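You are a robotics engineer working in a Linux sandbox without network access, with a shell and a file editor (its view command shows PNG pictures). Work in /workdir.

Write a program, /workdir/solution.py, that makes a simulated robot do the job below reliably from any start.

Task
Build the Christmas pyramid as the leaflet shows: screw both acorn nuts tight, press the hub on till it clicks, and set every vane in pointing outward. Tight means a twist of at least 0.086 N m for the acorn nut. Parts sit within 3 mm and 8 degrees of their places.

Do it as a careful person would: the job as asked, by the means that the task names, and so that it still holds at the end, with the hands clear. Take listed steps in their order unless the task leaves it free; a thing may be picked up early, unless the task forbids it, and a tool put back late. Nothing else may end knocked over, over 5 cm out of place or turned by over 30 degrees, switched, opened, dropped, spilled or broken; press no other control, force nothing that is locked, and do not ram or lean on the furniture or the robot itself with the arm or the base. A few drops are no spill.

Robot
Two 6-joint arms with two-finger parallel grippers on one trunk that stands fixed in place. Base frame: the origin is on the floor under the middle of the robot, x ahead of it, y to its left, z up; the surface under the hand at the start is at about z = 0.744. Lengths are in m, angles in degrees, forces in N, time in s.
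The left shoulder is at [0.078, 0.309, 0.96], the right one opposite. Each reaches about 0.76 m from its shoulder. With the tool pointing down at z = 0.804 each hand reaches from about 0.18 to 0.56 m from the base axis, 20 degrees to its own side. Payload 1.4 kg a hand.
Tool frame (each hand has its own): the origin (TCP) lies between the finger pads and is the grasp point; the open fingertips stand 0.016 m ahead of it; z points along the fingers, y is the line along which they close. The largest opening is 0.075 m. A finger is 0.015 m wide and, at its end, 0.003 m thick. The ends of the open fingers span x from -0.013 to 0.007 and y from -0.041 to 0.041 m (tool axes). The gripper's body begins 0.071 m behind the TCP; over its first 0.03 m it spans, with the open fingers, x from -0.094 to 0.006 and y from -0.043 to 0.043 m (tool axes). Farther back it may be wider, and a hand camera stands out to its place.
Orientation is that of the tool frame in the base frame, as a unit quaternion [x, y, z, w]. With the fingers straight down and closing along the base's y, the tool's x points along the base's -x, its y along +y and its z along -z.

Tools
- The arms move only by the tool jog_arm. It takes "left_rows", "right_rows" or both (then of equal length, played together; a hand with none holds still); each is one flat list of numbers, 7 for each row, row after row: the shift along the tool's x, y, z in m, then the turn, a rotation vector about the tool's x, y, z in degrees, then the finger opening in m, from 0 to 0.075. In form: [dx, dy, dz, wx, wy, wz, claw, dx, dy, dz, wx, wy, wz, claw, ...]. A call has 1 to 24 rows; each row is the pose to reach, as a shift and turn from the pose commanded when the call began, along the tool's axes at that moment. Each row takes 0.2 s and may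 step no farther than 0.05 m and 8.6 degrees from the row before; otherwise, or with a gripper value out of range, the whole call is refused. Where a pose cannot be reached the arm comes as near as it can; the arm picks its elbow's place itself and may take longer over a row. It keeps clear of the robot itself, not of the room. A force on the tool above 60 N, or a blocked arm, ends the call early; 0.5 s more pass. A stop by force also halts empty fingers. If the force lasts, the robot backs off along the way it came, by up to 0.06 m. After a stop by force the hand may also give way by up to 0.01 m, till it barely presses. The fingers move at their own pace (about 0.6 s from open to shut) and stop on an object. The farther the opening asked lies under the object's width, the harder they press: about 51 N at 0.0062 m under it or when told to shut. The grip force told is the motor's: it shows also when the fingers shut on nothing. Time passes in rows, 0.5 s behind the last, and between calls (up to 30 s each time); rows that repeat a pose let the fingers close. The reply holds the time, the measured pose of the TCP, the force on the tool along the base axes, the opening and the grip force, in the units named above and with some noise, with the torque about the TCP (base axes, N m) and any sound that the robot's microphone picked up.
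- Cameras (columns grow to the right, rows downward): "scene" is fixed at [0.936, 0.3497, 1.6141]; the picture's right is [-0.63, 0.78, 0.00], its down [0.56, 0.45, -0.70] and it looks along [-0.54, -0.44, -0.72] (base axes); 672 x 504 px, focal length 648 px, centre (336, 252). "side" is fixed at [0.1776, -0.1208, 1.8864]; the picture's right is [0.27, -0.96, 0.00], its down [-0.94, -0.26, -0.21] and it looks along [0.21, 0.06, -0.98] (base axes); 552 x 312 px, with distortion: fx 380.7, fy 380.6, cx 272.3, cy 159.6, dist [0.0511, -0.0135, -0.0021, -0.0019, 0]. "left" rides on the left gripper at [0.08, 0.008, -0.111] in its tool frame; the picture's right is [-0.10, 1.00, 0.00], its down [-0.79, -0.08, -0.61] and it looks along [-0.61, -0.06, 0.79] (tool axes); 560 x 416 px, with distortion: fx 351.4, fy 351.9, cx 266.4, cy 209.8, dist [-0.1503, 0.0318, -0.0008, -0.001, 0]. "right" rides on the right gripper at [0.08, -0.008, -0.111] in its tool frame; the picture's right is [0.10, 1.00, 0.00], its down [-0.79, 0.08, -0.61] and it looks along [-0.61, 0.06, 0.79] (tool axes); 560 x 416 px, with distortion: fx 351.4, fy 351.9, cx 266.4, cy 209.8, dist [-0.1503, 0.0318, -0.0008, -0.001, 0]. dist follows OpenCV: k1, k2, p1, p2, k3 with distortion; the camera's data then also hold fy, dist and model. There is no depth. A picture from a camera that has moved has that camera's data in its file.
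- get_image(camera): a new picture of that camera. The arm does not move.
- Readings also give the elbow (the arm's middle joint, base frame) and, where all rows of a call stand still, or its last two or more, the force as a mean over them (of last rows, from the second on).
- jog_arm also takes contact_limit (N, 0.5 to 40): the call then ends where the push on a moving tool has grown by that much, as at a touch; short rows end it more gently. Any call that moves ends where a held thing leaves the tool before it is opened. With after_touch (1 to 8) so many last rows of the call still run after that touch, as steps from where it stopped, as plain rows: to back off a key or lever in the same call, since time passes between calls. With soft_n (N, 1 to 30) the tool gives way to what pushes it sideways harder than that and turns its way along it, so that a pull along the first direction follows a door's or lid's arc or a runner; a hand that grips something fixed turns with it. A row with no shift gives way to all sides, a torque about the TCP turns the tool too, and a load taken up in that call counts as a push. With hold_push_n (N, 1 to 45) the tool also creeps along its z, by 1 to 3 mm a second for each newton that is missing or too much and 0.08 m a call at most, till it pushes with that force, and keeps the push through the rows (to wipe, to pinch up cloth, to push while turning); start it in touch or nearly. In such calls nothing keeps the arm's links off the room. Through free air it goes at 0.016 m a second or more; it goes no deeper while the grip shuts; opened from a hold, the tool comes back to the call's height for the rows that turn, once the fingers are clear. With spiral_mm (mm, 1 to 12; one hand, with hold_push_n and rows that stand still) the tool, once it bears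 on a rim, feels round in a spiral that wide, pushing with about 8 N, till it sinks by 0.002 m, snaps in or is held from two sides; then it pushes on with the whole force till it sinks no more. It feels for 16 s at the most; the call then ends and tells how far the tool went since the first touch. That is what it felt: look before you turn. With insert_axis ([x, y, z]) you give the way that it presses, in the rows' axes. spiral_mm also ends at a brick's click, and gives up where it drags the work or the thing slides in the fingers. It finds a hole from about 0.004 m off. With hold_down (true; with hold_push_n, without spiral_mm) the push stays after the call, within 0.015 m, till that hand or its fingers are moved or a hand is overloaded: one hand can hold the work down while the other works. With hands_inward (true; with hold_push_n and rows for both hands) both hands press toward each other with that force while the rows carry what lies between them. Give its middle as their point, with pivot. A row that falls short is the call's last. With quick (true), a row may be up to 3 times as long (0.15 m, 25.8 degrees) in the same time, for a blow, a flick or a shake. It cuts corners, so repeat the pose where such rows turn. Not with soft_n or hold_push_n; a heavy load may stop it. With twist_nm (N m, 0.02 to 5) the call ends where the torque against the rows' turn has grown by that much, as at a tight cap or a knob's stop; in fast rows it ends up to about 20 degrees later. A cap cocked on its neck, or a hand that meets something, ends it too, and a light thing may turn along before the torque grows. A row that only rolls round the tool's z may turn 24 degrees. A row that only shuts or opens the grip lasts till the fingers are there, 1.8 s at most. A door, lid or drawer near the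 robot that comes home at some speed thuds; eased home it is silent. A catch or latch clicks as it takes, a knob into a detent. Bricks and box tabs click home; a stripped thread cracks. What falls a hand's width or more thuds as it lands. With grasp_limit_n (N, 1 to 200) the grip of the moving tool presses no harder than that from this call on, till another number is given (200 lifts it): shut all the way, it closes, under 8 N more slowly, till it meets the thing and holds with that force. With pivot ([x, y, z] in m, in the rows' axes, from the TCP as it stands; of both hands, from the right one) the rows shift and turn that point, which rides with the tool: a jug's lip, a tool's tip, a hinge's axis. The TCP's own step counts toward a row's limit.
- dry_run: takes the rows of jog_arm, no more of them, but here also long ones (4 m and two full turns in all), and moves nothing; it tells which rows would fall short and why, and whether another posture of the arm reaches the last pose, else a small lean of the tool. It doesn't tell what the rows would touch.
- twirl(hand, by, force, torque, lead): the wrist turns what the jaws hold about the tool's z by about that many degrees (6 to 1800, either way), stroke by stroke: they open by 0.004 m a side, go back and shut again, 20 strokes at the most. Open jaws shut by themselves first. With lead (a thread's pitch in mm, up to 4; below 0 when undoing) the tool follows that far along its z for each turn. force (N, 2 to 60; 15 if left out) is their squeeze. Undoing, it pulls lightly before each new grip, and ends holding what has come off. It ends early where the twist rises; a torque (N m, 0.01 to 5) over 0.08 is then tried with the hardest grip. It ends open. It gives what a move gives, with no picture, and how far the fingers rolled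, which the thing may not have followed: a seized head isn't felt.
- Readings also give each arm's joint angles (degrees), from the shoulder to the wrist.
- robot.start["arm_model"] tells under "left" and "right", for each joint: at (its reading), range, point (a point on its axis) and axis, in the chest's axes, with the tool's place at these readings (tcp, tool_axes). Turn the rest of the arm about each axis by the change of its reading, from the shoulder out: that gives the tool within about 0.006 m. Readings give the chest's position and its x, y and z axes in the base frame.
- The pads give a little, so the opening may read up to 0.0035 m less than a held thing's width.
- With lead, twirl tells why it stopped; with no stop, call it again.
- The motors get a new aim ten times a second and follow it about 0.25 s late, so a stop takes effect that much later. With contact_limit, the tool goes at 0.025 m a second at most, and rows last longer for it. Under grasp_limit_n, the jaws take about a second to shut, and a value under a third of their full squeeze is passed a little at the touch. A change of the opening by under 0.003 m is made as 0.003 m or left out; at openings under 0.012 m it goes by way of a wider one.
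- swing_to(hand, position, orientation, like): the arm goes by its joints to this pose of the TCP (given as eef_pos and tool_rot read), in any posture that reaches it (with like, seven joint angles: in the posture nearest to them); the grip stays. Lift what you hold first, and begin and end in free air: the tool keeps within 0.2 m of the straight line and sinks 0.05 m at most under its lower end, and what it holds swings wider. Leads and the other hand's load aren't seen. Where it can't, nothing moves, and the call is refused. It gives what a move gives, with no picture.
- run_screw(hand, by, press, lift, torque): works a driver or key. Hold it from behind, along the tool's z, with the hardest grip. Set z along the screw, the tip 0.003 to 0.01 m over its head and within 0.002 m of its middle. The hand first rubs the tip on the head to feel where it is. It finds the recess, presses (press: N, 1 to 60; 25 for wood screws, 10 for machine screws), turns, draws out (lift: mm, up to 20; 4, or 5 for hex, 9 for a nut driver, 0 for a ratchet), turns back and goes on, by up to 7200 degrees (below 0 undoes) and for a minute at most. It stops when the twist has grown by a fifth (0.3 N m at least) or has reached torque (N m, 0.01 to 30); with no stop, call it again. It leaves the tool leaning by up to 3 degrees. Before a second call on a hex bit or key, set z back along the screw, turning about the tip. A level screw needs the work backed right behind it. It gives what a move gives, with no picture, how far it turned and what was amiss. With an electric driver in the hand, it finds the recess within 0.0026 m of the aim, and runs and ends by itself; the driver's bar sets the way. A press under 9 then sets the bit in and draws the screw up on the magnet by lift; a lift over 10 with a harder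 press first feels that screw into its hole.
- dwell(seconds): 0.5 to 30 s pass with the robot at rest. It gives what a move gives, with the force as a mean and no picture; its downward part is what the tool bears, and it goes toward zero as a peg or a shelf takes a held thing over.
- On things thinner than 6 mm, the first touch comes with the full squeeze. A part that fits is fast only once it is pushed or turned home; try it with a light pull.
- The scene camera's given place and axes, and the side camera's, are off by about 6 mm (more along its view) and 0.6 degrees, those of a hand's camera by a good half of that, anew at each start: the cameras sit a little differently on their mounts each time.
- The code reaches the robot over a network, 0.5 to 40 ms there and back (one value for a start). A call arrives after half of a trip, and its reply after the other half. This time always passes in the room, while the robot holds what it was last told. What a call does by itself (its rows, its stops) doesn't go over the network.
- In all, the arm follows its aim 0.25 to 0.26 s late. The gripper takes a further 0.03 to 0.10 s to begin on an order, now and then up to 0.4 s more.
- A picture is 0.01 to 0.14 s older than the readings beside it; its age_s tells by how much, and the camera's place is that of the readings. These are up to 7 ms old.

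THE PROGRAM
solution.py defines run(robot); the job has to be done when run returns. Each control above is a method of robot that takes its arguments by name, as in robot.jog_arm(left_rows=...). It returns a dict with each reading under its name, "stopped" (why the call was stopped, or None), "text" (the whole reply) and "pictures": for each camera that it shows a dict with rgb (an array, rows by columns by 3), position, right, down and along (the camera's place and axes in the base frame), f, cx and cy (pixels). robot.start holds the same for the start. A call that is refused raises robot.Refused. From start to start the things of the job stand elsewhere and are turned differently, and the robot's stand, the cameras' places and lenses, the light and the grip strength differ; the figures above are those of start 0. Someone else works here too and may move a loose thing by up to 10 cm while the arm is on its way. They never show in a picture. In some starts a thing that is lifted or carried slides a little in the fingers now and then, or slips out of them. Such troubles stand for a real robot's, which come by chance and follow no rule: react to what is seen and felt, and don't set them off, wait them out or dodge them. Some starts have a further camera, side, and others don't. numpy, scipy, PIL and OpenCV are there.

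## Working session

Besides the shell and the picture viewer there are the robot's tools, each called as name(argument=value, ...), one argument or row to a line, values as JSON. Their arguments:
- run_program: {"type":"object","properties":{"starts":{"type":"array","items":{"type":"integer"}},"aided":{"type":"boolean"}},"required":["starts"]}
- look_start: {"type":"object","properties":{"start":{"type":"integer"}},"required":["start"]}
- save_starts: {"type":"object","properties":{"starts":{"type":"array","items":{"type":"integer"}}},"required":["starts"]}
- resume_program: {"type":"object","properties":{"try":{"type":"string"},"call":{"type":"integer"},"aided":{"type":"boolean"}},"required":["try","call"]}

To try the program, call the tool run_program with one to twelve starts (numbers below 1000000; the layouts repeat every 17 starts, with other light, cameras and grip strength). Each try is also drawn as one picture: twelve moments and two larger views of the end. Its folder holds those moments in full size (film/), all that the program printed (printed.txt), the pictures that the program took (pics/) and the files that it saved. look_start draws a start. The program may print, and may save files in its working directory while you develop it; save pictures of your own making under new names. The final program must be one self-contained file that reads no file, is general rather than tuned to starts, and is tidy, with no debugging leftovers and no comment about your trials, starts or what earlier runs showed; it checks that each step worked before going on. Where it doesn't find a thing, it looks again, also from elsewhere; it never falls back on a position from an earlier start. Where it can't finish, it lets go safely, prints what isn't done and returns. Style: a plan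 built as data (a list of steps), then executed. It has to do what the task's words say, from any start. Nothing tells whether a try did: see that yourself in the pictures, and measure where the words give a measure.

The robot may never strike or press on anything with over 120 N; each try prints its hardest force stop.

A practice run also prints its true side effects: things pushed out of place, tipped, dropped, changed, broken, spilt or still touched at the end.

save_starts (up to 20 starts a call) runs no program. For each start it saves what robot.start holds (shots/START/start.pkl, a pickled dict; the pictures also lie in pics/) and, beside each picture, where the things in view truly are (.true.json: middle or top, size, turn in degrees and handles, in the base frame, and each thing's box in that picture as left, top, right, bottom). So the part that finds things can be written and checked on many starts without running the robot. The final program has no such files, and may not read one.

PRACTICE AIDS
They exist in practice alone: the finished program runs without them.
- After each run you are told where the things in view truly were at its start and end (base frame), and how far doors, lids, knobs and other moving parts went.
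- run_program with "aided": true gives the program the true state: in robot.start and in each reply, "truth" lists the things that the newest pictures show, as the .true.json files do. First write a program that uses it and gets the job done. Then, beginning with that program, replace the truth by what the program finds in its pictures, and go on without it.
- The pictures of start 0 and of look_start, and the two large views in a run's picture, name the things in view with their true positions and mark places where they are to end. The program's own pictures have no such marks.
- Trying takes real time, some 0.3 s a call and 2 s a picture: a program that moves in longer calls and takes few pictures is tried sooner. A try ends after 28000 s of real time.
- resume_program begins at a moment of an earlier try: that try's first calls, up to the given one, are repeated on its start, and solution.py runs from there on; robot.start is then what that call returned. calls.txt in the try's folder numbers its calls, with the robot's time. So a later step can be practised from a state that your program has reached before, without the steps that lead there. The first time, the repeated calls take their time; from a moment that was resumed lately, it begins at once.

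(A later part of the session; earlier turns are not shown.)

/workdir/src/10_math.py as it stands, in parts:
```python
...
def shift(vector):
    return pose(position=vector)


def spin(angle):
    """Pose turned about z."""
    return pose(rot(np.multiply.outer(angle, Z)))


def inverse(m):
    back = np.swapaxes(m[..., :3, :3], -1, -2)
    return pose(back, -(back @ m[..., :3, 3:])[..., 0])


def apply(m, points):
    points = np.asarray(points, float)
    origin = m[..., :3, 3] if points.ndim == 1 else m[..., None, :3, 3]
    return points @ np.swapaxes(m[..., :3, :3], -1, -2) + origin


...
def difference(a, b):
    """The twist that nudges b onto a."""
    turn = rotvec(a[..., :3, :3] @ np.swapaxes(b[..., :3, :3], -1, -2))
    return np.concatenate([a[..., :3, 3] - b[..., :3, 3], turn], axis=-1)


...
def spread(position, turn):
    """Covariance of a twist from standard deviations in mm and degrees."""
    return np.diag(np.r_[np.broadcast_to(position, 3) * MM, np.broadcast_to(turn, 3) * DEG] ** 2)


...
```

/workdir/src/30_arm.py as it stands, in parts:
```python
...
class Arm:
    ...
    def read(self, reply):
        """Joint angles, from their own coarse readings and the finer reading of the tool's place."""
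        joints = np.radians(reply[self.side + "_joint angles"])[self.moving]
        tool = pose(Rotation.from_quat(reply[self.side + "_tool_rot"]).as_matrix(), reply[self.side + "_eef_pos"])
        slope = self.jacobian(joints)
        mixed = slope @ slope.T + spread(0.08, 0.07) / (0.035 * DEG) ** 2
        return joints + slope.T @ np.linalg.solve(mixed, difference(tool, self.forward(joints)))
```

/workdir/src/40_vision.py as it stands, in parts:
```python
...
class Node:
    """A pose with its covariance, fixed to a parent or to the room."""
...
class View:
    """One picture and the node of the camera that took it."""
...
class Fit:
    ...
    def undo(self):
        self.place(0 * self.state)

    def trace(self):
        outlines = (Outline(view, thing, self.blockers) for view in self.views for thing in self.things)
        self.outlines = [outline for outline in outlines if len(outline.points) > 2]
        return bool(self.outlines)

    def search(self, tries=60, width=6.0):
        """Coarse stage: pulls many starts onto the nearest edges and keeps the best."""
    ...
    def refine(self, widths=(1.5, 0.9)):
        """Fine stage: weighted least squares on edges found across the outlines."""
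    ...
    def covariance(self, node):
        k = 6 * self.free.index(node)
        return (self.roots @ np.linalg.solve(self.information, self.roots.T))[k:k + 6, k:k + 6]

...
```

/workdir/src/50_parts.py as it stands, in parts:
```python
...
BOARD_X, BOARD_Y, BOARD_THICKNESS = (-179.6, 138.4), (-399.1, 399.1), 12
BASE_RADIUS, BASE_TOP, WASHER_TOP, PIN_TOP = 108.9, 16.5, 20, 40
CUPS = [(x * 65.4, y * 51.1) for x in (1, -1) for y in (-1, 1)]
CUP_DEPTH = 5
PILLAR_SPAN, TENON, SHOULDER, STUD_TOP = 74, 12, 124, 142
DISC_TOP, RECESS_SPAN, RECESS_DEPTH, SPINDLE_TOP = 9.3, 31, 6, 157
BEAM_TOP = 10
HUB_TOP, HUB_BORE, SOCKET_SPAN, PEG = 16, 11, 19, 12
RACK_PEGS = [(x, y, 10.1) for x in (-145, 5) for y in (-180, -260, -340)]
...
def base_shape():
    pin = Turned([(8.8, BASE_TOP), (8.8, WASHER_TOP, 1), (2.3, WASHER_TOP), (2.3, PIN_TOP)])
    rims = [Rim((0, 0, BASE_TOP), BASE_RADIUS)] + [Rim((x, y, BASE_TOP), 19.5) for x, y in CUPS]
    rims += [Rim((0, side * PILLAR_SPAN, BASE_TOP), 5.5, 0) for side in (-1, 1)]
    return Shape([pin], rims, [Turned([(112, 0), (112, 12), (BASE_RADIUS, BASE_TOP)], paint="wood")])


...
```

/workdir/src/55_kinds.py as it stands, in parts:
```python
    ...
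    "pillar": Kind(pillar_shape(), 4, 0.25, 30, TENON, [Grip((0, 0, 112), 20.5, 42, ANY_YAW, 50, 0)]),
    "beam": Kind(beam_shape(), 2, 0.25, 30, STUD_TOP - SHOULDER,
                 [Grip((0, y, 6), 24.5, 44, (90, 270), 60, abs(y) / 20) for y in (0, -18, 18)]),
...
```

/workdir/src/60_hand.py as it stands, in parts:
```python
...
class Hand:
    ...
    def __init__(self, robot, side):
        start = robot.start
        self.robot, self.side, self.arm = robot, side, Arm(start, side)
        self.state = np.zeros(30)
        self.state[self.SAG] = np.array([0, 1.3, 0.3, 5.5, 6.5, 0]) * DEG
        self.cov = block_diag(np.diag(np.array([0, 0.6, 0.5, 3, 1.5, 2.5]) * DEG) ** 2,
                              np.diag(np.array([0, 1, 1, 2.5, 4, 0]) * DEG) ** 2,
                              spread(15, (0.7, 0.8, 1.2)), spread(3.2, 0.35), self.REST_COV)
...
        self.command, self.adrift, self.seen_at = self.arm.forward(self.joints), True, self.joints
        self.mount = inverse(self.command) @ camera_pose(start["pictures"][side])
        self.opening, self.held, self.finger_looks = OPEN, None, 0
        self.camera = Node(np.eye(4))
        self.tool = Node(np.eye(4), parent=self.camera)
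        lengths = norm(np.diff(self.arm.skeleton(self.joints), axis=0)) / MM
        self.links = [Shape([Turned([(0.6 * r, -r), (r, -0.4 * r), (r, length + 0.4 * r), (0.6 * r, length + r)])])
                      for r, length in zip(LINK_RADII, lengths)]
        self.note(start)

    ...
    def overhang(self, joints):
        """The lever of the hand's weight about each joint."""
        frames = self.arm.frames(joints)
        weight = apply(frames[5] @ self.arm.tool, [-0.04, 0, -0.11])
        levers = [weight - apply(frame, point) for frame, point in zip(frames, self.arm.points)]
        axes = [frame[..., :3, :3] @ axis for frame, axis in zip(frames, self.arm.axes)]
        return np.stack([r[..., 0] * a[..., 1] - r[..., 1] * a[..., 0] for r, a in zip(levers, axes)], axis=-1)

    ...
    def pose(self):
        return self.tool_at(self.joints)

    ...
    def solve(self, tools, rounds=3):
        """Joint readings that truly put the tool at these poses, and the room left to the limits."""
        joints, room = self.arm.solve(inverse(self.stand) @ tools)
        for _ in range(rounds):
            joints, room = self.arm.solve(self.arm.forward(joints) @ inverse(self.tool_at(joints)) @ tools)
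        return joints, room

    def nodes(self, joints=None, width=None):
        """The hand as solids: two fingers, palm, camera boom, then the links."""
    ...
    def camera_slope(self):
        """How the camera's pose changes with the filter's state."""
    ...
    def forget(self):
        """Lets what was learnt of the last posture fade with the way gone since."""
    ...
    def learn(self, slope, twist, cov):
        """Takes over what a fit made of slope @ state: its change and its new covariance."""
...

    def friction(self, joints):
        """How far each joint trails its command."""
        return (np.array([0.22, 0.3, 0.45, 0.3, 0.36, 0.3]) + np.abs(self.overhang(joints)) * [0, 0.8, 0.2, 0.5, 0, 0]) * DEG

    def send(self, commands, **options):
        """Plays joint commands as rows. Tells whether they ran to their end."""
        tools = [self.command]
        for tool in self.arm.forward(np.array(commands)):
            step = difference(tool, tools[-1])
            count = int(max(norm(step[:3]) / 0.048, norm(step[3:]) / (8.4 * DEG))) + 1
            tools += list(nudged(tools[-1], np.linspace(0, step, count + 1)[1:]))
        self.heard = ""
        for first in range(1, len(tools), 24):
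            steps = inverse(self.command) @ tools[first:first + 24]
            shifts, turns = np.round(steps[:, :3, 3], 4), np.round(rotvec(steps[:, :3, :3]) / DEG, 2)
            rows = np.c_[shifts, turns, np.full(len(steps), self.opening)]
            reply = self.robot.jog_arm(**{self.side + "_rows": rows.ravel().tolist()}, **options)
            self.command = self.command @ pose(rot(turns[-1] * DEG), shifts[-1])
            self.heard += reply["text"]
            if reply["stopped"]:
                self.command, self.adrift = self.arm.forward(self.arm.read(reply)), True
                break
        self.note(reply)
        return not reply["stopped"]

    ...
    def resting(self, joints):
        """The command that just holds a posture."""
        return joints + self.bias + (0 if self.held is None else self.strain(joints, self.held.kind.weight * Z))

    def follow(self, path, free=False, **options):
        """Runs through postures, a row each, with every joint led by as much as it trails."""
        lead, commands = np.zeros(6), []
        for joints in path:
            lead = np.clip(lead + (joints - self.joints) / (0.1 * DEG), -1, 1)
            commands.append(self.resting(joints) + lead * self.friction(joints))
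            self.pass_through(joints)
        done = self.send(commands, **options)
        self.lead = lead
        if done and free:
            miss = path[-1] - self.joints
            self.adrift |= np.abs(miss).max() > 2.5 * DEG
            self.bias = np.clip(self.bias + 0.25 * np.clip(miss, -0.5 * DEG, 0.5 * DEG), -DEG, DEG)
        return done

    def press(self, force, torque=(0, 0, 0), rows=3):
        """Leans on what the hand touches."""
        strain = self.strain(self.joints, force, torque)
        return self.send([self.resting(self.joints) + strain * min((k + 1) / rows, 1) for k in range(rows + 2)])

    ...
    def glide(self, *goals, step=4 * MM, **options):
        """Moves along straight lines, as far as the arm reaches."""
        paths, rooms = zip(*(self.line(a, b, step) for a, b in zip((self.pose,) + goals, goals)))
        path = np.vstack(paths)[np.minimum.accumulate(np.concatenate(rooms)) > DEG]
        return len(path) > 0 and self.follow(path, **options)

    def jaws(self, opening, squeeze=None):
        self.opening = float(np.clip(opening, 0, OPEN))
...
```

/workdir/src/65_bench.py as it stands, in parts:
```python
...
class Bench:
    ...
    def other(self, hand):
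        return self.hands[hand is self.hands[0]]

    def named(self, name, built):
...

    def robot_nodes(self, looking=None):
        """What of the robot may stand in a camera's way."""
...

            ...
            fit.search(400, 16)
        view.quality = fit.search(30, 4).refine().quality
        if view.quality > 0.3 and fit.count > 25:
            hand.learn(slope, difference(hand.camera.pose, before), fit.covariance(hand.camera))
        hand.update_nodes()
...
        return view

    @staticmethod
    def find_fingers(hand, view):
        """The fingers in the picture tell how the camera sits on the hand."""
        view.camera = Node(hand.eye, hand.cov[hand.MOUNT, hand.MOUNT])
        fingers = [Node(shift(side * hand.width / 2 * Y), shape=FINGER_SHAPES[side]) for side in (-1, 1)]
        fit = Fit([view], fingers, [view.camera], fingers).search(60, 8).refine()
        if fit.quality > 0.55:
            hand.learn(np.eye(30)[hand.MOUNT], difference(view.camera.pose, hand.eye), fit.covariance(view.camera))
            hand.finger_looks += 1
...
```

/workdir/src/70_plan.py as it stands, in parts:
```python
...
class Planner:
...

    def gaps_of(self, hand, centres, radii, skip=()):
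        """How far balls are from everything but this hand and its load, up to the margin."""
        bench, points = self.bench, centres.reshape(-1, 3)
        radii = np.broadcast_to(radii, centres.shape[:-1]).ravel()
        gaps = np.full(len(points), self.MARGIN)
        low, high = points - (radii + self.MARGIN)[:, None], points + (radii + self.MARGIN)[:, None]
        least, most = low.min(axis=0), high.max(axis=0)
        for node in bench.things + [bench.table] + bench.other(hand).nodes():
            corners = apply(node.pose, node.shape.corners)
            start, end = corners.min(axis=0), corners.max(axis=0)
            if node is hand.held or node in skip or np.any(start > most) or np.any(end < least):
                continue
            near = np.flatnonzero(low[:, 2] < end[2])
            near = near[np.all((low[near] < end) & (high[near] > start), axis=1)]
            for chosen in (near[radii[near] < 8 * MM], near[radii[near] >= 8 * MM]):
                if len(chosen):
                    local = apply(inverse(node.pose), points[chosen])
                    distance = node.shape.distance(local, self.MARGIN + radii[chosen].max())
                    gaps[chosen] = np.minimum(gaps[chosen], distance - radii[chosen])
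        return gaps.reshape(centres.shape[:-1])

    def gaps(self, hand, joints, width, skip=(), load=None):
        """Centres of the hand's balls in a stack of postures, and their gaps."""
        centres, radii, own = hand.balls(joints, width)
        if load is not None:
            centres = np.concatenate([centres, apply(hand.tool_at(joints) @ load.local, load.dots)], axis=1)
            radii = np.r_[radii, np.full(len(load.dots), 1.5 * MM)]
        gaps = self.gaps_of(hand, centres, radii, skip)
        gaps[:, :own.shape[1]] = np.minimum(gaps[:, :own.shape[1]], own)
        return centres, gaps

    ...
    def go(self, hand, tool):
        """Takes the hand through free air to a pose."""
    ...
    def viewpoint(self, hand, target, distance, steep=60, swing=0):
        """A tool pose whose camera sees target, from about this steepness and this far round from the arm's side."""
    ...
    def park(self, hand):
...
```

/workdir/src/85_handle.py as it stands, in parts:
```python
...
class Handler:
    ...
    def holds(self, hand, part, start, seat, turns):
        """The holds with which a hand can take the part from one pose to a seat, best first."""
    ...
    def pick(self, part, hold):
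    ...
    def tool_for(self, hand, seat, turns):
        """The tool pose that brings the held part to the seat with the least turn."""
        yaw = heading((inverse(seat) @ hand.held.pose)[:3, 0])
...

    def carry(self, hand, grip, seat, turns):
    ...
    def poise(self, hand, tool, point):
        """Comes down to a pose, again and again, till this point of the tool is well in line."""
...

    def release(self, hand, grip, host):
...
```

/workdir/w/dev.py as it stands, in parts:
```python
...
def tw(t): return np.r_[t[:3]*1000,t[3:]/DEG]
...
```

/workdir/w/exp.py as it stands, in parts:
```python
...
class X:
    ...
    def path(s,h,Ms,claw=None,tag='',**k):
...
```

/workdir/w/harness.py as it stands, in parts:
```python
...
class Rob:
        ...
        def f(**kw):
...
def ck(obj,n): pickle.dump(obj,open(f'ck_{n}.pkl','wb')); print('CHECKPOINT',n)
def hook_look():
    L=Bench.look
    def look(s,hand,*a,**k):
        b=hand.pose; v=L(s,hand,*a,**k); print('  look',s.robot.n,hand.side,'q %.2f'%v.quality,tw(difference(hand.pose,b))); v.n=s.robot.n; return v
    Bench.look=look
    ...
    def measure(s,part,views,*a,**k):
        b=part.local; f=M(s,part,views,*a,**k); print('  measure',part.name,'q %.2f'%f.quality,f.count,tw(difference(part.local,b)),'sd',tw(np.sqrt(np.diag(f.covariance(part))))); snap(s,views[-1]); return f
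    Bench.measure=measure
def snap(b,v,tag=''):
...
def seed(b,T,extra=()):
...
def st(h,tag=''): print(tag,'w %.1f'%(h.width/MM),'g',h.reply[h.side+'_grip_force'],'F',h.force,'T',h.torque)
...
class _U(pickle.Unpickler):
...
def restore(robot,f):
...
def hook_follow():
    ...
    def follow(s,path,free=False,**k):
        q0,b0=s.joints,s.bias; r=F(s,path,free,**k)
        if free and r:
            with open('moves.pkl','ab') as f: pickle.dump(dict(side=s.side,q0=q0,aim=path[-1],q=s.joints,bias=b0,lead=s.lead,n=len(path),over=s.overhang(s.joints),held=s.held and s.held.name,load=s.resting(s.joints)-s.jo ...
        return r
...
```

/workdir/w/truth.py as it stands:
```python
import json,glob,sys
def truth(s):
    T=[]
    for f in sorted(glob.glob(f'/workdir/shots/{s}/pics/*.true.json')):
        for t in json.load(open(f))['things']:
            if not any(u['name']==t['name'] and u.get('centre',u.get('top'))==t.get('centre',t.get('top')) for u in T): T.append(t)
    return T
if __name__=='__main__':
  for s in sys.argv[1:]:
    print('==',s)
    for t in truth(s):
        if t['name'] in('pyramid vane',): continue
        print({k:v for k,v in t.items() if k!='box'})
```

View /workdir/w/a.png

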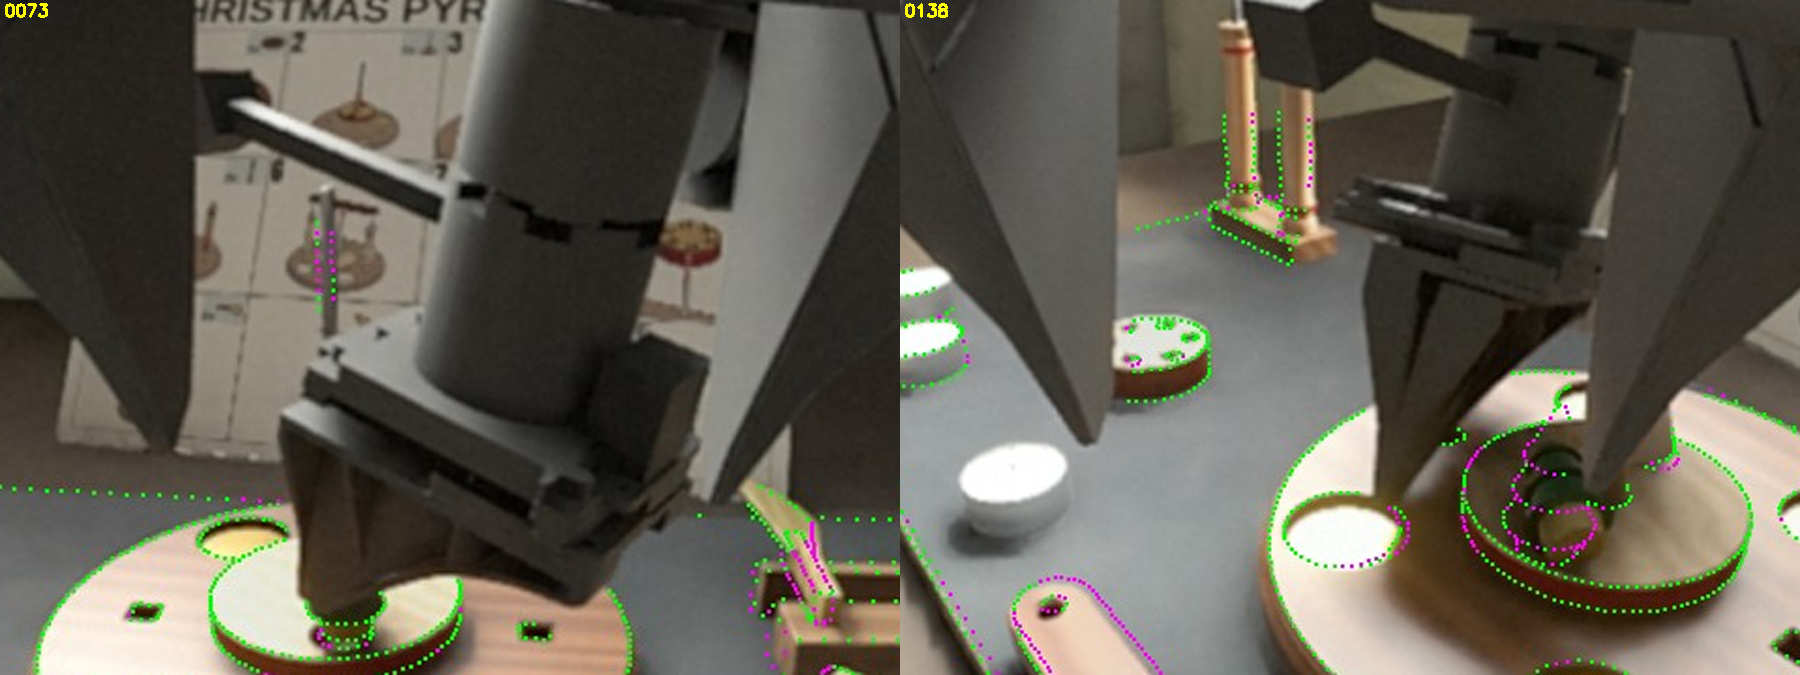

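```bash
cd /workdir && python3 - <<'E'
s=open('src/60_hand.py').read()
a=s.index("    def friction("); b=s.index("    def send(")
s=s[:a]+'''    def friction(self, joints):
        """How far each joint trails its command."""
        return self.drag[:, 1] + np.abs(self.overhang(joints)) * [0, 0.8, 0.2, 0.5, 0, 0] * DEG

    def learn_drag(self, lead, miss):
        """A Kalman filter for each joint's standing error and friction, from where a free move ended."""
        slopes = np.c_[np.ones(6), lead]
        self.drag_cov += np.diag([0.025, 0.012]) ** 2 * DEG ** 2
        along = np.einsum("jab,jb->ja", self.drag_cov, slopes) * (np.abs(lead) > 0.9)[:, None]
        gains = along / (np.sum(along * slopes, axis=1) + (0.22 * DEG) ** 2)[:, None]
        self.drag += gains * np.clip(miss, -0.8 * DEG, 0.8 * DEG)[:, None]
        self.drag_cov -= gains[:, :, None] * along[:, None]

'''+s[b:]
s=s.replace('''self.joints, self.slack, self.bias, self.heard = self.arm.read(start), np.zeros(6), np.zeros(6), ""
''','''self.joints, self.slack, self.heard = self.arm.read(start), np.zeros(6), ""
        self.drag = np.c_[np.zeros(6), [0.22, 0.25, 0.3, 0.28, 0.32, 0.28]] * DEG
        self.drag_cov = np.tile(np.diag([0.12, 0.15]) ** 2 * DEG ** 2, (6, 1, 1))
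''')
s=s.replace("joints + self.bias + (0","joints + self.drag[:, 0] + (0")
s=s.replace('''            self.adrift |= np.abs(miss).max() > 2.5 * DEG
            self.bias = np.clip(self.bias + 0.25 * np.clip(miss, -0.5 * DEG, 0.5 * DEG), -DEG, DEG)
''','''            self.adrift |= np.abs(miss).max() > 2 * DEG
            if not self.adrift:
                self.learn_drag(lead, miss)
''')
s=s.replace('''            if reply["stopped"]:
''','''            done = not reply["stopped"] and "out of reach" not in reply["text"]
            if not done:
''').replace('''        return not reply["stopped"]''','''        return done''')
open('src/60_hand.py','w').write(s)

s=open('src/70_plan.py').read()
a=s.index("    def gaps_of("); b=s.index("    def gaps(")
s=s[:a]+'''    def gaps_to(self, nodes, centres, radii):
        """How far balls are from these nodes, up to the margin."""
        points, radii = centres.reshape(-1, 3), np.broadcast_to(radii, centres.shape[:-1]).ravel()
        gaps = np.full(len(points), self.MARGIN)
        low, high = points - (radii + self.MARGIN)[:, None], points + (radii + self.MARGIN)[:, None]
        least, most = low.min(axis=0), high.max(axis=0)
        for node in nodes:
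            corners = apply(node.pose, node.shape.corners)
            start, end = corners.min(axis=0), corners.max(axis=0)
            if np.any(start > most) or np.any(end < least):
                continue
            near = np.flatnonzero(low[:, 2] < end[2])
            near = near[np.all((low[near] < end) & (high[near] > start), axis=1)]
            for chosen in (near[radii[near] < 8 * MM], near[radii[near] >= 8 * MM]):
                if len(chosen):
                    local = apply(inverse(node.pose), points[chosen])
                    distance = node.shape.distance(local, self.MARGIN + radii[chosen].max())
                    gaps[chosen] = np.minimum(gaps[chosen], distance - radii[chosen])
        return gaps.reshape(centres.shape[:-1])

'''+s[b:]
s=s.replace('''        gaps = self.gaps_of(hand, centres, radii, skip)
''','''        things = [node for node in self.bench.things + [self.bench.table] if node is not hand.held and node not in skip]
        gaps, big = self.gaps_to(things, centres, radii), radii > 8 * MM
        gaps[:, ::5] = np.minimum(gaps[:, ::5], self.gaps_to(other := self.bench.other(hand).nodes(), centres[:, ::5], 0.03))
        gaps[:, big] = np.minimum(gaps[:, big], self.gaps_to(other, centres[:, big], radii[big] + 0.03))
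''')
open('src/70_plan.py','w').write(s)

s=open('src/65_bench.py').read()
a=s.index("    def look("); b=s.index("    @staticmethod")
s=s[:a]+'''    def look(self, hand):
        """Takes a picture with a hand, and finds in it where the hand and the base are."""
        view = View(self.robot.get_image(camera=hand.side)["pictures"][hand.side], None)
        hand.forget()
        if hand.finger_looks < 3 and hand.held is None:
            self.find_fingers(hand, view)
        view.camera, view.blockers = hand.camera, self.robot_nodes(hand)
        slope, before = hand.camera_slope(), hand.camera.pose
        hand.camera.cov = slope @ hand.cov @ slope.T
        unsure = np.sqrt(np.trace(hand.camera.cov[3:, 3:])) * view.focal[0] > 8
        fits = []
        for slide in (0.4, 10):
            self.base.cov = spread((slide, slide, 0.03), (0, 0, slide / 2))
            fit = Fit([view], [self.tray, self.base], [hand.camera, self.base], self.things)
            if unsure or slide > 1:
                fit.search(400, 16)
            fit.search(30, 4).refine()
            support, count = fit.support(self.base)
            fits.append((fit.quality - 0.08 * len(fits), fit, fit.state))
            fit.undo()
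            if support > 0.55 or count < 60:
                break
        _, fit, state = max(fits, key=lambda entry: entry[0])
        view.quality = fit.quality
        if fit.quality > 0.4 and fit.count > 25:
            fit.place(state)
            hand.learn(slope, difference(hand.camera.pose, before), fit.covariance(hand.camera))
        view.camera, view.blockers = Node(hand.camera.pose), self.robot_nodes(hand)
        return view

'''+s[b:]
open('src/65_bench.py','w').write(s)
s=open('w/harness.py').read()
s=s.replace("b=hand.pose; v=L(s,hand,*a,**k);","b=hand.pose; b0=s.base.pose; v=L(s,hand,*a,**k);").replace("tw(difference(hand.pose,b)));","tw(difference(hand.pose,b)),'base',tw(difference(s.base.pose,b0))[[0,1,5]]);")
s=s.replace(",'sd',tw(np.sqrt(np.diag(f.covariance(part)))))",")")
open('w/harness.py','w').write(s)
s=open('src/50_parts.py').read()
s=s.replace("108.9, 16.5, 20, 40","108.9, 16.5, 20.8, 40").replace("16, 11, 19, 12","16, 11, 18, 12")
open('src/50_parts.py','w').write(s)
E
cat > w/ex.py <<'E'
from harness import *
def observe(b,P,h,target,d=.26,steep=25):
    o=b.other(h); P.go(o,P.viewpoint(o,target,d,steep,20 if h.side=='right' else -20)); v=b.look(o); snap(b,v); return v
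def place(b,P,H,name,host,at,turns,h,k=0,release=True,push=4):
    part=b.named(name,False)[k]; S=Node(shift(np.array(at)*MM) if len(at)==3 else at,parent=host)
    hold=H.holds(h,part,part.pose,S.pose,turns)[0]; print('==',name,hold.grip.point,hold.lean,hold.cost)
    H.pick(part,hold); st(h,'picked'); H.carry(h,hold.grip,S.pose,turns)
    v=b.look(h); b.measure(part,[v],spread((1.5,.5,1),(1.5,4,1)))
    if host.name in('carousel','hub'): b.measure(host,[v],spread(.3,(.3,.3,5)))
    T=H.tool_for(h,S.pose,turns); err=lambda:tw(difference(part.pose,T@part.local))
    d=part.kind.depth; n=b.robot.n
    H.poise(h,shift((d+3.5)*MM*Z)@T,part.local[:3,3]); print('poised',b.robot.n-n,err())
    for z in (d-3,-2): h.glide(shift(z*MM*Z)@T,step=1.5*MM); st(h,f'z {z} {err()}')
    h.press(-push*Z); st(h,f'pressed {err()}')
    if not release: return part,hold,T
    H.release(h,hold.grip,host); part.built=True; b.measure(part,[b.look(h)],spread(2,2)); print('final',apply(inverse(S.pose),part.position)/MM,part.axis/DEG); ck((b,P,H),b.robot.n); return part
E
cat > solution.py <<'E'
import sys; sys.path.insert(0,'/workdir/w')
from ex import *
def run(robot):
    sys.stdout=open('log.txt','w',buffering=1); hook_look(); hook_follow()
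    b=Bench(Rob(robot)); P=Planner(b); H=Handler(b,P); L,R=b.hands; A=b,P,H
    seed(b,truth(5),[('nut',(-60.6,280,0),0),('nut',(-30.3,375.3,0),0),('hub',(-51.5,217.9,0),40)])
    try:
        for h in(R,L): b.look(h); P.park(h)
        for h,y in((R,-.25),(L,.25)):
            for t,d,s,w in(((0,y/2,0),.3,60,0),((0,y,0),.3,60,40),((0,0,0),.28,45,-30)):
                P.go(h,P.viewpoint(h,apply(b.kit.pose,t),d,s,w)); snap(b,b.look(h))
            if h is R: P.park(h)
        c=place(*A,'carousel',b.base,(0,0,WASHER_TOP),0,L)
        place(*A,'spruce',c,(RECESS_SPAN,0,DISC_TOP-RECESS_DEPTH),0,L,push=1.5)
        place(*A,'angel',c,(-RECESS_SPAN,0,DISC_TOP-RECESS_DEPTH),0,L,push=1.5)
        place(*A,'tea light',b.base,(*CUPS[3],BASE_TOP-CUP_DEPTH),0,L)
        place(*A,'tea light',b.base,(*CUPS[0],BASE_TOP-CUP_DEPTH),0,L,k=1)
        place(*A,'pillar',b.base,(0,-PILLAR_SPAN,BASE_TOP-TENON),4,L)
        place(*A,'pillar',b.base,(0,PILLAR_SPAN,BASE_TOP-TENON),4,L)
    except Exception: traceback.print_exc(file=sys.stdout)
E
```

```text
(no output)
```

run_program(
  starts=[22],
)

```text
start 22: the program ran to its end; ended at 1 s after 2 calls; force stops 0; side effects: none; picture: runs/020_start22/film.png
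truly, at the start (base frame, m): carousel with spindle middle [0.452, 0.184, 0.825], turned -60.0 degrees; turned angel middle [0.424, 0.4, 0.759], turned 21.0 degrees; turned spruce middle [0.412, 0.326, 0.771], turned 71.0 degrees; turned pillar middle [0.472, 0.284, 0.82], turned -90.0 degrees; turned pillar middle [0.471, 0.344, 0.82], turned -90.0 degrees; cross beam middle [0.224, -0.016, 0.76], turned -90.0 degrees; pyramid vane middle [0.435, -0.196, 0.772], turned 0.0 degrees; pyramid vane middle [0.435, -0.276, 0.772], turned 0.0 degrees; pyramid vane middle [0.435, -0.356, 0.772], turned 0.0 degrees; pyramid vane middle [0.285, -0.196, 0.772], turned 0.0 degrees; pyramid vane middle [0.285, -0.276, 0.772], turned 0.0 degrees; pyramid vane middle [0.285, -0.356, 0.772], turned 0.0 degrees; wax tea light middle [0.247, 0.134, 0.755], turned -90.0 degrees; wax tea light middle [0.19, 0.215, 0.75], turned 166.0 degrees; wax tea light middle [0.247, 0.274, 0.755], turned -90.0 degrees; wax tea light middle [0.264, 0.347, 0.755], turned -18.0 degrees
truly, at the end (base frame, m): carousel with spindle middle [0.452, 0.184, 0.825], turned -60.0 degrees; turned angel middle [0.424, 0.4, 0.759], turned 21.0 degrees; turned spruce middle [0.412, 0.326, 0.771], turned 71.0 degrees; turned pillar middle [0.472, 0.284, 0.82], turned -90.0 degrees; turned pillar middle [0.471, 0.344, 0.82], turned -90.0 degrees; cross beam middle [0.224, -0.016, 0.76], turned -90.0 degrees; pyramid vane middle [0.435, -0.196, 0.772], turned 0.0 degrees; pyramid vane middle [0.435, -0.276, 0.772], turned 0.0 degrees; pyramid vane middle [0.435, -0.356, 0.772], turned 0.0 degrees; pyramid vane middle [0.285, -0.196, 0.772], turned 0.0 degrees; pyramid vane middle [0.285, -0.276, 0.772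], turned 0.0 degrees; pyramid vane middle [0.285, -0.356, 0.772], turned 0.0 degrees; wax tea light middle [0.247, 0.134, 0.755], turned -90.0 degrees; wax tea light middle [0.19, 0.215, 0.75], turned 166.0 degrees; wax tea light middle [0.247, 0.274, 0.755], turned -90.0 degrees; wax tea light middle [0.264, 0.347, 0.755], turned -18.0 degrees
```

```bash
cd /workdir && cat $(ls -d runs/* | tail -1)/log.txt | cut -c1-170
```

```text
  look 1 right q 0.75 [ 2.64 -8.48  1.97 -2.7   0.63  1.2 ] base [ 1.12  0.27 -0.06]
Traceback (most recent call last):
  File "solution.py", line 8, in run
    for h in(R,L): b.look(h); P.park(h)
                              ~~~~~~^^^
  File "/workdir/src/70_plan.py", line 165, in park
    self.go(hand, pose(DOWN, hand.arm.foot * [1, 1.35, 1] + [0.21, 0, 0.08]))
    ~~~~~~~^^^^^^^^^^^^^^^^^^^^^^^^^^^^^^^^^^^^^^^^^^^^^^^^^^^^^^^^^^^^^^^^^^
  File "/workdir/src/70_plan.py", line 146, in go
    if not hand.follow(path + [goal], free=True):
           ~~~~~~~~~~~^^^^^^^^^^^^^^^^^^^^^^^^^^
  File "/workdir/w/harness.py", line 69, in follow
    q0,b0=s.joints,s.bias; r=F(s,path,free,**k)
                   ^^^^^^
AttributeError: 'Hand' object has no attribute 'bias'
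```

```bash
cd /workdir && sed -i 's/q0,b0=s.joints,s.bias;/q0,b0=s.joints,s.drag.copy();/; s/load=s.resting(s.joints)-s.joints-s.bias,//' w/harness.py
```

```text
(no output)
```

run_program(
  starts=[22],
)

```text
start 22: the program ran to its end; ended at 355 s after 173 calls; force stops 0; side effects: none; picture: runs/021_start22/film.png
truly, at the start (base frame, m): carousel with spindle middle [0.452, 0.184, 0.825], turned -60.0 degrees; turned angel middle [0.424, 0.4, 0.759], turned 21.0 degrees; turned spruce middle [0.412, 0.326, 0.771], turned 71.0 degrees; turned pillar middle [0.472, 0.284, 0.82], turned -90.0 degrees; turned pillar middle [0.471, 0.344, 0.82], turned -90.0 degrees; cross beam middle [0.224, -0.016, 0.76], turned -90.0 degrees; pyramid vane middle [0.435, -0.196, 0.772], turned 0.0 degrees; pyramid vane middle [0.435, -0.276, 0.772], turned 0.0 degrees; pyramid vane middle [0.435, -0.356, 0.772], turned 0.0 degrees; pyramid vane middle [0.285, -0.196, 0.772], turned 0.0 degrees; pyramid vane middle [0.285, -0.276, 0.772], turned 0.0 degrees; pyramid vane middle [0.285, -0.356, 0.772], turned 0.0 degrees; wax tea light middle [0.247, 0.134, 0.755], turned -90.0 degrees; wax tea light middle [0.19, 0.215, 0.75], turned 166.0 degrees; wax tea light middle [0.247, 0.274, 0.755], turned -90.0 degrees; wax tea light middle [0.264, 0.347, 0.755], turned -18.0 degrees
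truly, at the end (base frame, m): carousel with spindle middle [0.385, -0.017, 0.846], turned 108.0 degrees; turned angel middle [0.414, -0.008, 0.795], turned 7.0 degrees; turned spruce middle [0.355, -0.027, 0.795], turned -170.0 degrees; turned pillar middle [0.386, -0.091, 0.824], turned -89.0 degrees; turned pillar middle [0.384, 0.057, 0.824], turned -90.0 degrees; cross beam middle [0.224, -0.016, 0.76], turned -90.0 degrees; pyramid vane middle [0.435, -0.196, 0.772], turned 0.0 degrees; pyramid vane middle [0.435, -0.276, 0.772], turned 0.0 degrees; pyramid vane middle [0.435, -0.356, 0.772], turned 0.0 degrees; pyramid vane middle [0.285, -0.196, 0.772], turned 0.0 degrees; pyramid vane middle [0.285, -0.276, 0.772], turned 0.0 degrees; pyramid vane middle [0.285, -0.356, 0.772], turned 0.0 degrees; wax tea light middle [0.319, 0.033, 0.767], turned -154.0 degrees; wax tea light middle [0.189, 0.215, 0.75], turned 166.0 degrees; wax tea light middle [0.451, -0.068, 0.767], turned -14.0 degrees; wax tea light middle [0.264, 0.347, 0.755], turned -18.0 degrees
```

```bash
cd /workdir && cat $(ls -d runs/* | tail -1)/log.txt | cut -c1-170
```

```text
  look 1 right q 0.75 [ 2.67 -8.38  2.03 -2.71  0.64  1.2 ] base [ 1.12  0.27 -0.07]
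  look 5 left q 0.79 [ 1.21  0.51  2.01  0.82 -2.06  1.61] base [-0.23 -0.    0.02]
  look 9 right q 0.79 [ 0.37 -0.31  0.07  0.45  0.35  0.08] base [0.15 0.87 0.06]
  look 11 right q 0.82 [ 1.44  2.96 -0.62  0.04 -0.1   0.15] base [0.08 0.36 0.07]
  look 13 right q 0.77 [-0.32  0.42  1.24 -0.   -0.06 -0.11] base [-0.   -0.11 -0.11]
  look 17 left q 0.76 [ 0.26 -0.07  0.42 -0.11 -0.21 -0.25] base [-0.56 -0.28  0.01]
  look 19 left q 0.75 [ 0.01  0.3   0.41  0.13 -0.09  0.03] base [ 0.   -0.12 -0.09]
  look 21 left q 0.76 [-1.03 -0.87  0.35  0.14  0.2  -0.01] base [-0.12  0.    0.1 ]
== carousel (0, 0, 44) -14 0.8065864249303183
  look 24 left q 0.86 [ 0.41  0.08  0.65 -0.07 -0.02  0.1 ] base [0.   0.01 0.  ]
  measure carousel q 0.74 547 [ 0.81  0.94 -0.2  -0.34  0.25 -0.07]
picked w 12.5 g 26.6 F [ 0.  -0.2 -2.6] T [-0.02  0.01  0.  ]
  look 31 left q 0.73 [-2.2  -0.4   0.61  0.17 -0.2  -0.14] base [-0.67 -0.12 -0.04]
  measure carousel q 0.64 605 [-0.55  0.03  0.74  0.01 -0.69 -0.12]
poised 6 [-0.08  0.16 20.7   0.02 -0.06  0.02]
z 16.2 [-0.14  0.32 16.61  0.15  0.1   0.02] w 12.5 g 26.4 F [-0.3 -0.3  0.5] T [0.02 0.03 0.  ]
z -2 [ 0.31  0.08  0.25  0.04 -0.08  0.02] w 12.5 g 26.8 F [-0.2  0.5  0.4] T [ 0.02 -0.01 -0.01]
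pressed [ 0.28  0.49  0.13  0.13 -0.11  0.02] w 12.5 g 26.8 F [ 1.4 -0.1  3.1] T [ 0.1  -0.06  0.01]
  look 43 left q 0.77 [-1.33 -0.49 -0.75  0.06 -0.02 -0.06] base [-0.18 -0.06 -0.02]
  measure carousel q 0.77 545 [-0.23 -0.89  0.16  0.04 -0.28 -0.23]
final [ 0.06 -0.39  0.3 ] [-0.39 -0.17 57.29]
CHECKPOINT 43
== spruce (0, 0, 21) -14 1.844153332402447
  look 47 left q 0.80 [ 1.28  0.41  0.61 -0.01  0.11  0.14] base [0. 0. 0.]
  measure spruce q 0.61 114 [ 1.04  0.32  0.08 -0.03  0.06  0.  ]
picked w 21.8 g 21.4 F [ 0.2 -0.3 -0.4] T [ 0.   -0.01 -0.02]
  look 55 left q 0.81 [-0.9  -0.66  0.21 -0.   -0.18  0.08] base [0.21 0.05 0.16]
  measure spruce q 0.74 83 [-0.48 -0.06  0.08 -0.3   0.21 -0.03]
  measure carousel q 0.75 705 [-0.05  0.16  0.18 -0.54  0.3  -0.1 ]
poised 4 [-0.01  0.27  8.94 -0.04  0.05  0.06]
z 3 [ 0.19 -0.49  5.74 -0.22 -0.08  0.11] w 21.8 g 26.6 F [-0.3  0.3  0.9] T [ 0.    0.02 -0.02]
z -2 [ 0.11 -0.56 -0.05 -0.13 -0.02 -0.01] w 21.8 g 27.0 F [-0.1  0.5  1. ] T [ 0.01  0.04 -0.02]
pressed [-0.39 -0.81  0.05 -0.2   0.14  0.  ] w 21.8 g 26.7 F [0.4 1.6 0.1] T [ 0.02 -0.02  0.  ]
  look 65 left q 0.83 [ 0.87 -0.05 -1.23  0.08 -0.02  0.06] base [-0.05  0.02  0.06]
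  measure spruce q 0.65 113 [-0.01 -0.01  0.51 -0.91  0.22 -0.  ]
final [0.58 0.68 0.56] [ 0.08 -0.37 57.29]
CHECKPOINT 65
== angel (0, 0, 17) -7 1.7401323624856275
  look 70 left q 0.82 [-0.19 -0.4   0.64 -0.28  0.   -0.12] base [0. 0. 0.]
  measure angel q 0.74 89 [ 1.06 -0.29  0.04 -0.03  0.01  0.  ]
picked w 23.8 g 22.0 F [-0.2  0.7 -1.6] T [-0.02 -0.03 -0.04]
  look 77 left q 0.74 [-0.29 -0.09  1.09  0.02 -0.16  0.1 ] base [-0.34 -0.11  0.  ]
  measure angel q 0.45 113 [ 0.71 -0.55 -1.74  2.57  5.63  0.05]
  measure carousel q 0.65 681 [-0.08 -0.27  0.38  0.48 -0.06  0.08]
poised 3 [ 0.62  0.32  8.53 -0.   -0.12  0.06]
z 3 [ 0.93 -0.34  4.38 -0.12 -0.18  0.04] w 23.8 g 21.2 F [ 0.  -0.6 -0.2] T [ 0.04 -0.02  0.01]
z -2 [ 1.19 -0.62  1.1  -0.14 -0.21  0.03] w 23.8 g 21.9 F [-1.7 -0.2  1.2] T [ 0.01  0.02 -0.01]
pressed [ 1.2  -0.    1.02  0.03 -0.24  0.03] w 23.8 g 22.0 F [-1.8  1.3  0.7] T [-0.06 -0.02  0.01]
  look 86 left q 0.75 [-1.28 -0.13 -0.96  0.08  0.26  0.01] base [-0.33 -0.01 -0.09]
  measure angel q 0.70 101 [ 1.31 -0.47  0.65 -0.07  0.79  0.  ]
final [ 0.15 -0.15  1.66] [-1.13 -0.41 57.28]
CHECKPOINT 86
== tea light (0, 0, 15.5) -7 4.998744302664985
  look 90 left q 0.82 [ 2.31  0.58 -0.3  -0.07 -0.11 -0.16] base [ 0.01 -0.02  0.  ]
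  measure tea light q 0.71 133 [ 0.51  0.38 -0.24  0.01 -0.02  0.  ]
picked w 37.1 g 11.3 F [-0.1  1.1 -0.7] T [ 0.   -0.01 -0.02]
  look 96 left q 0.65 [-0.84  0.71  0.34  0.28  0.22  0.25] base [ 0.97 -0.01 -0.05]
  measure tea light q 0.90 109 [-0.26 -0.25  0.16  0.25  0.8   0.01]
poised 3 [-0.14  0.32  7.92  0.06  0.07  0.02]
z 2 [ 0.4  -0.39  4.24 -0.19 -0.11  0.02] w 37.1 g 11.3 F [0.4 0.2 0.2] T [ 0.01  0.   -0.01]
z -2 [ 0.26 -0.18  3.23 -0.13 -0.06  0.02] w 37.1 g 11.3 F [0.1 0.2 2.6] T [ 0.03 -0.02 -0.01]
pressed [-1.71 -0.2   0.79 -0.27  0.45  0.04] w 37.1 g 11.3 F [-0.5  0.8  1. ] T [ 0.01 -0.03  0.  ]
  look 105 left q 0.69 [ 0.86 -0.38 -0.46 -0.03  0.23 -0.28] base [ 0.04  0.1  -0.05]
  measure tea light q 0.94 97 [ 0.74 -0.65 -0.53 -0.18  0.23  0.  ]
final [-0.98 -0.85  0.26] [ 0.68  0.46 57.29]
CHECKPOINT 105
== tea light (0, 0, 15.5) -21 5.577215016501857
  look 109 left q 0.78 [ 1.14 -0.13  0.33 -0.2  -0.48  0.17] base [-0.08  0.    0.03]
  measure tea light q 0.85 117 [ 0.57  0.2  -0.09 -0.08 -0.08  0.  ]
picked w 37.1 g 8.4 F [ 0.3  0.8 -0.4] T [-0.01  0.01  0.01]
  look 116 left q 0.73 [-2.01  1.04 -0.88 -0.02 -0.18  0.02] base [ 0.12 -0.16 -0.04]
  measure tea light q 0.86 100 [-2.09 -0.31 -0.09  0.03 -6.31  0.01]
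poised 7 [-2.03  1.23  3.47  0.15  0.23 -0.08]
z 2 [-0.33  0.23  4.31 -0.   -0.04 -0.08] w 37.1 g 8.6 F [-1.9  1.3  0.7] T [-0.02  0.    0.02]
z -2 [-0.16  0.13  2.01 -0.02 -0.07 -0.08] w 37.1 g 8.7 F [ 0.6 -0.1  0.7] T [-0.03  0.03  0.  ]
pressed [ 0.14  1.79  0.64  0.56 -0.24 -0.07] w 37.1 g 8.3 F [-0.5 -0.5  1.7] T [ 0.    0.02 -0.01]
  look 129 left q 0.71 [-1.08  1.28 -0.47  0.15  0.03  0.09] base [ 1.02 -0.42  0.15]
  measure tea light q 0.83 81 [-0.49 -0.8   0.95  0.01  0.13  0.  ]
final [-0.35  0.98  1.6 ] [-0.11 -0.56 57.29]
CHECKPOINT 129
== pillar (0, 0, 112) 21 0.8606334688732069
  look 133 left q 0.75 [ 1.79 -2.32  1.27  0.17 -0.06 -0.07] base [ 0.39  0.02 -0.12]
  measure pillar q 0.79 288 [ 0.78  0.02  0.02 -0.26 -0.2  -0.  ]
picked w 19.1 g 26.4 F [-0.8  0.  -1.3] T [-0.01  0.02 -0.01]
  look 140 left q 0.78 [-0.91 -0.9   0.35 -0.37  0.18 -0.09] base [ 0.26 -0.37  0.11]
  measure pillar q 0.75 303 [-0.77  0.67  0.28 -0.39 -0.08  0.04]
poised 6 [-0.14 -0.76 15.   -0.05 -0.02 -0.01]
z 9 [-0.02 -0.85  9.11 -0.09 -0.05 -0.01] w 19.1 g 26.8 F [-0.5  0.3  0.5] T [-0.01  0.    0.02]
z -2 [ 0.67 -1.6   1.45 -0.22 -0.17 -0.01] w 19.1 g 26.2 F [-0.2 -0.7  4.9] T [0.03 0.03 0.03]
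pressed [ 0.21 -0.6   1.09 -0.11 -0.14  0.01] w 19.1 g 25.9 F [-0.4 -0.1  2.8] T [ 0.01 -0.03 -0.02]
  look 152 left q 0.77 [ 0.8   0.63 -1.27  0.21  0.12  0.16] base [ 0.01 -0.15 -0.07]
  measure pillar q 0.77 290 [ 0.68 -0.35  1.45 -0.29 -0.17 -0.  ]
final [ 0.89 -0.95  2.54] [-0.31  0.4  57.29]
CHECKPOINT 152
== pillar (0, 0, 112) 14 0.7456037832668442
  look 156 left q 0.77 [ 0.17 -0.49  1.4  -0.11 -0.24 -0.13] base [0. 0. 0.]
  measure pillar q 0.79 279 [ 0.82  0.47  0.11 -0.05 -0.13 -0.  ]
picked w 19.5 g 26.1 F [ 0.1 -0.5 -1.1] T [-0.02 -0.04 -0.01]
  look 162 left q 0.73 [-0.45  0.67 -0.3  -0.06 -0.14 -0.03] base [ 0.24 -0.02  0.25]
  measure pillar q 0.70 298 [-1.97 -0.1   0.78  0.02 -0.43  0.14]
poised 5 [ 0.43 -0.33 15.68 -0.05 -0.07 -0.  ]
z 9 [ 0.06 -0.03  9.9  -0.02 -0.02 -0.  ] w 19.5 g 26.9 F [-0.8 -0.3  0.1] T [-0.01  0.   -0.02]
z -2 [ 0.36 -0.19  0.83 -0.11 -0.14 -0.  ] w 19.5 g 26.4 F [0.6 0.8 2.3] T [0.04 0.02 0.02]
pressed [ 0.11  0.05  0.87 -0.07 -0.1   0.  ] w 19.5 g 26.7 F [0.5 0.3 4.6] T [ 0.02 -0.03 -0.01]
  look 173 left q 0.70 [-0.    0.34 -0.65  0.02  0.14  0.04] base [ 0.14 -0.22  0.1 ]
  measure pillar q 0.72 279 [-0.   -0.18  1.01 -0.15 -0.31 -0.  ]
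final [ 0.1  -0.13  1.88] [-0.42  0.22 57.29]
CHECKPOINT 173
```

```bash
cd /workdir && python3 - <<'E'
s=open('src/50_parts.py').read()
s=s.replace("BASE_RADIUS, BASE_TOP, WASHER_TOP, PIN_TOP = 108.9, 16.5, 20.8, 40","BASE_RADIUS, BASE_TOP, WASHER_TOP, PIN_TOP = 108.9, 18, 21, 41").replace("CUP_DEPTH = 5","CUP_DEPTH = 6")
s=s.replace("9.3, 31, 6, 157","9.2, 31, 6, 157")
s=s.replace("Rim((0, 0, BASE_TOP), BASE_RADIUS)] + [Rim((x, y, BASE_TOP), 19.5)","Rim((0, 0, 16.5), BASE_RADIUS)] + [Rim((x, y, 16.5), 19.5)").replace("PILLAR_SPAN, BASE_TOP), 5.5","PILLAR_SPAN, 16.5), 5.5").replace("(BASE_RADIUS, BASE_TOP)]","(BASE_RADIUS, 16.5)]")
open('src/50_parts.py','w').write(s)
s=open('src/55_kinds.py').read()
s=s.replace("30, STUD_TOP - SHOULDER,","30, WASHER_TOP + SPINDLE_TOP - (BASE_TOP - TENON + SHOULDER),")
open('src/55_kinds.py','w').write(s)
s=open('w/ex.py').read()
s=s.replace("for z in (d-3,-2):","for z in (d-3,-2) if name!='beam' else (d-4,22,15,-2):")
open('w/ex.py','w').write(s)
E
cat > solution.py <<'E'
import sys; sys.path.insert(0,'/workdir/w')
from ex import *
def run(robot):
    sys.stdout=open('log.txt','w',buffering=1); hook_look(); hook_follow()
    b,P,H=A=restore(robot,'021_start22/ck_173.pkl'); L,R=b.hands
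    try:
        P.park(L)
        place(*A,'beam',b.base,(0,0,130),2,R); P.park(R); h=L
        part,hold,T=place(*A,'nut',b.base,(0,74,145),0,L,release=False,push=2); ck((b,P,H),b.robot.n)
        b.measure(part,[observe(b,P,h,part.position,.2,15)],spread(1.5,1)); rel=lambda:apply(inverse(b.base.pose),part.position)/MM
        print(rel(),h.joints/DEG)
        ax=shift(apply(b.base.pose,(0,.074,0)))
        for k in range(12):
            T0=h.pose; a=-60*DEG
            turn=lambda t,dz:ax@spin(t)@inverse(ax)@shift(dz*Z)@T0
            path,room=h.solve(np.array([turn(t,t/a*-.001) for t in np.linspace(0,a,9)[1:]])); assert room.min()>0
            h.follow(path); st(h,f'stroke {k} {rel()}')
            if k%4==3: b.measure(part,[b.look(R)],spread(1.5,1)); print(rel())
            loc=part.local; h.jaws(.032); z=h.pose[2,3]; Tn=T.copy(); Tn[2,3]=z; h.glide(Tn,step=.012); h.jaws(0,20)
    except Exception: traceback.print_exc(file=sys.stdout)
E
```

```text
(no output)
```

resume_program(
  try="021_start22",
  call=173,
)

```text
start 22: the program ran to its end; ended at 453 s after 43 calls; force stops 0; side effects: py nut0 is still touched; picture: runs/022_start22/film.png
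truly, at the start (base frame, m): carousel with spindle middle [0.452, 0.184, 0.825], turned -60.0 degrees; turned angel middle [0.424, 0.4, 0.759], turned 21.0 degrees; turned spruce middle [0.412, 0.326, 0.771], turned 71.0 degrees; turned pillar middle [0.472, 0.284, 0.82], turned -90.0 degrees; turned pillar middle [0.471, 0.344, 0.82], turned -90.0 degrees; cross beam middle [0.224, -0.016, 0.76], turned -90.0 degrees; pyramid vane middle [0.435, -0.196, 0.772], turned 0.0 degrees; pyramid vane middle [0.435, -0.276, 0.772], turned 0.0 degrees; pyramid vane middle [0.435, -0.356, 0.772], turned 0.0 degrees; pyramid vane middle [0.285, -0.196, 0.772], turned 0.0 degrees; pyramid vane middle [0.285, -0.276, 0.772], turned 0.0 degrees; pyramid vane middle [0.285, -0.356, 0.772], turned 0.0 degrees; wax tea light middle [0.247, 0.134, 0.755], turned -90.0 degrees; wax tea light middle [0.19, 0.215, 0.75], turned 166.0 degrees; wax tea light middle [0.247, 0.274, 0.755], turned -90.0 degrees; wax tea light middle [0.264, 0.347, 0.755], turned -18.0 degrees
truly, at the end (base frame, m): carousel with spindle middle [0.385, -0.017, 0.846], turned 108.0 degrees; turned angel middle [0.414, -0.008, 0.795], turned 7.0 degrees; turned spruce middle [0.355, -0.027, 0.795], turned -170.0 degrees; turned pillar middle [0.386, -0.091, 0.824], turned -90.0 degrees; turned pillar middle [0.384, 0.057, 0.824], turned -89.0 degrees; cross beam middle [0.385, -0.017, 0.882], turned -89.0 degrees; pyramid vane middle [0.435, -0.196, 0.772], turned 0.0 degrees; pyramid vane middle [0.435, -0.276, 0.772], turned 0.0 degrees; pyramid vane middle [0.435, -0.356, 0.772], turned 0.0 degrees; pyramid vane middle [0.285, -0.196, 0.772], turned 0.0 degrees; pyramid vane middle [0.285, -0.276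, 0.772], turned 0.0 degrees; pyramid vane middle [0.285, -0.356, 0.772], turned 0.0 degrees; wax tea light middle [0.319, 0.033, 0.767], turned -154.0 degrees; wax tea light middle [0.189, 0.215, 0.75], turned 166.0 degrees; wax tea light middle [0.451, -0.068, 0.767], turned -15.0 degrees; wax tea light middle [0.264, 0.347, 0.755], turned -18.0 degrees
```

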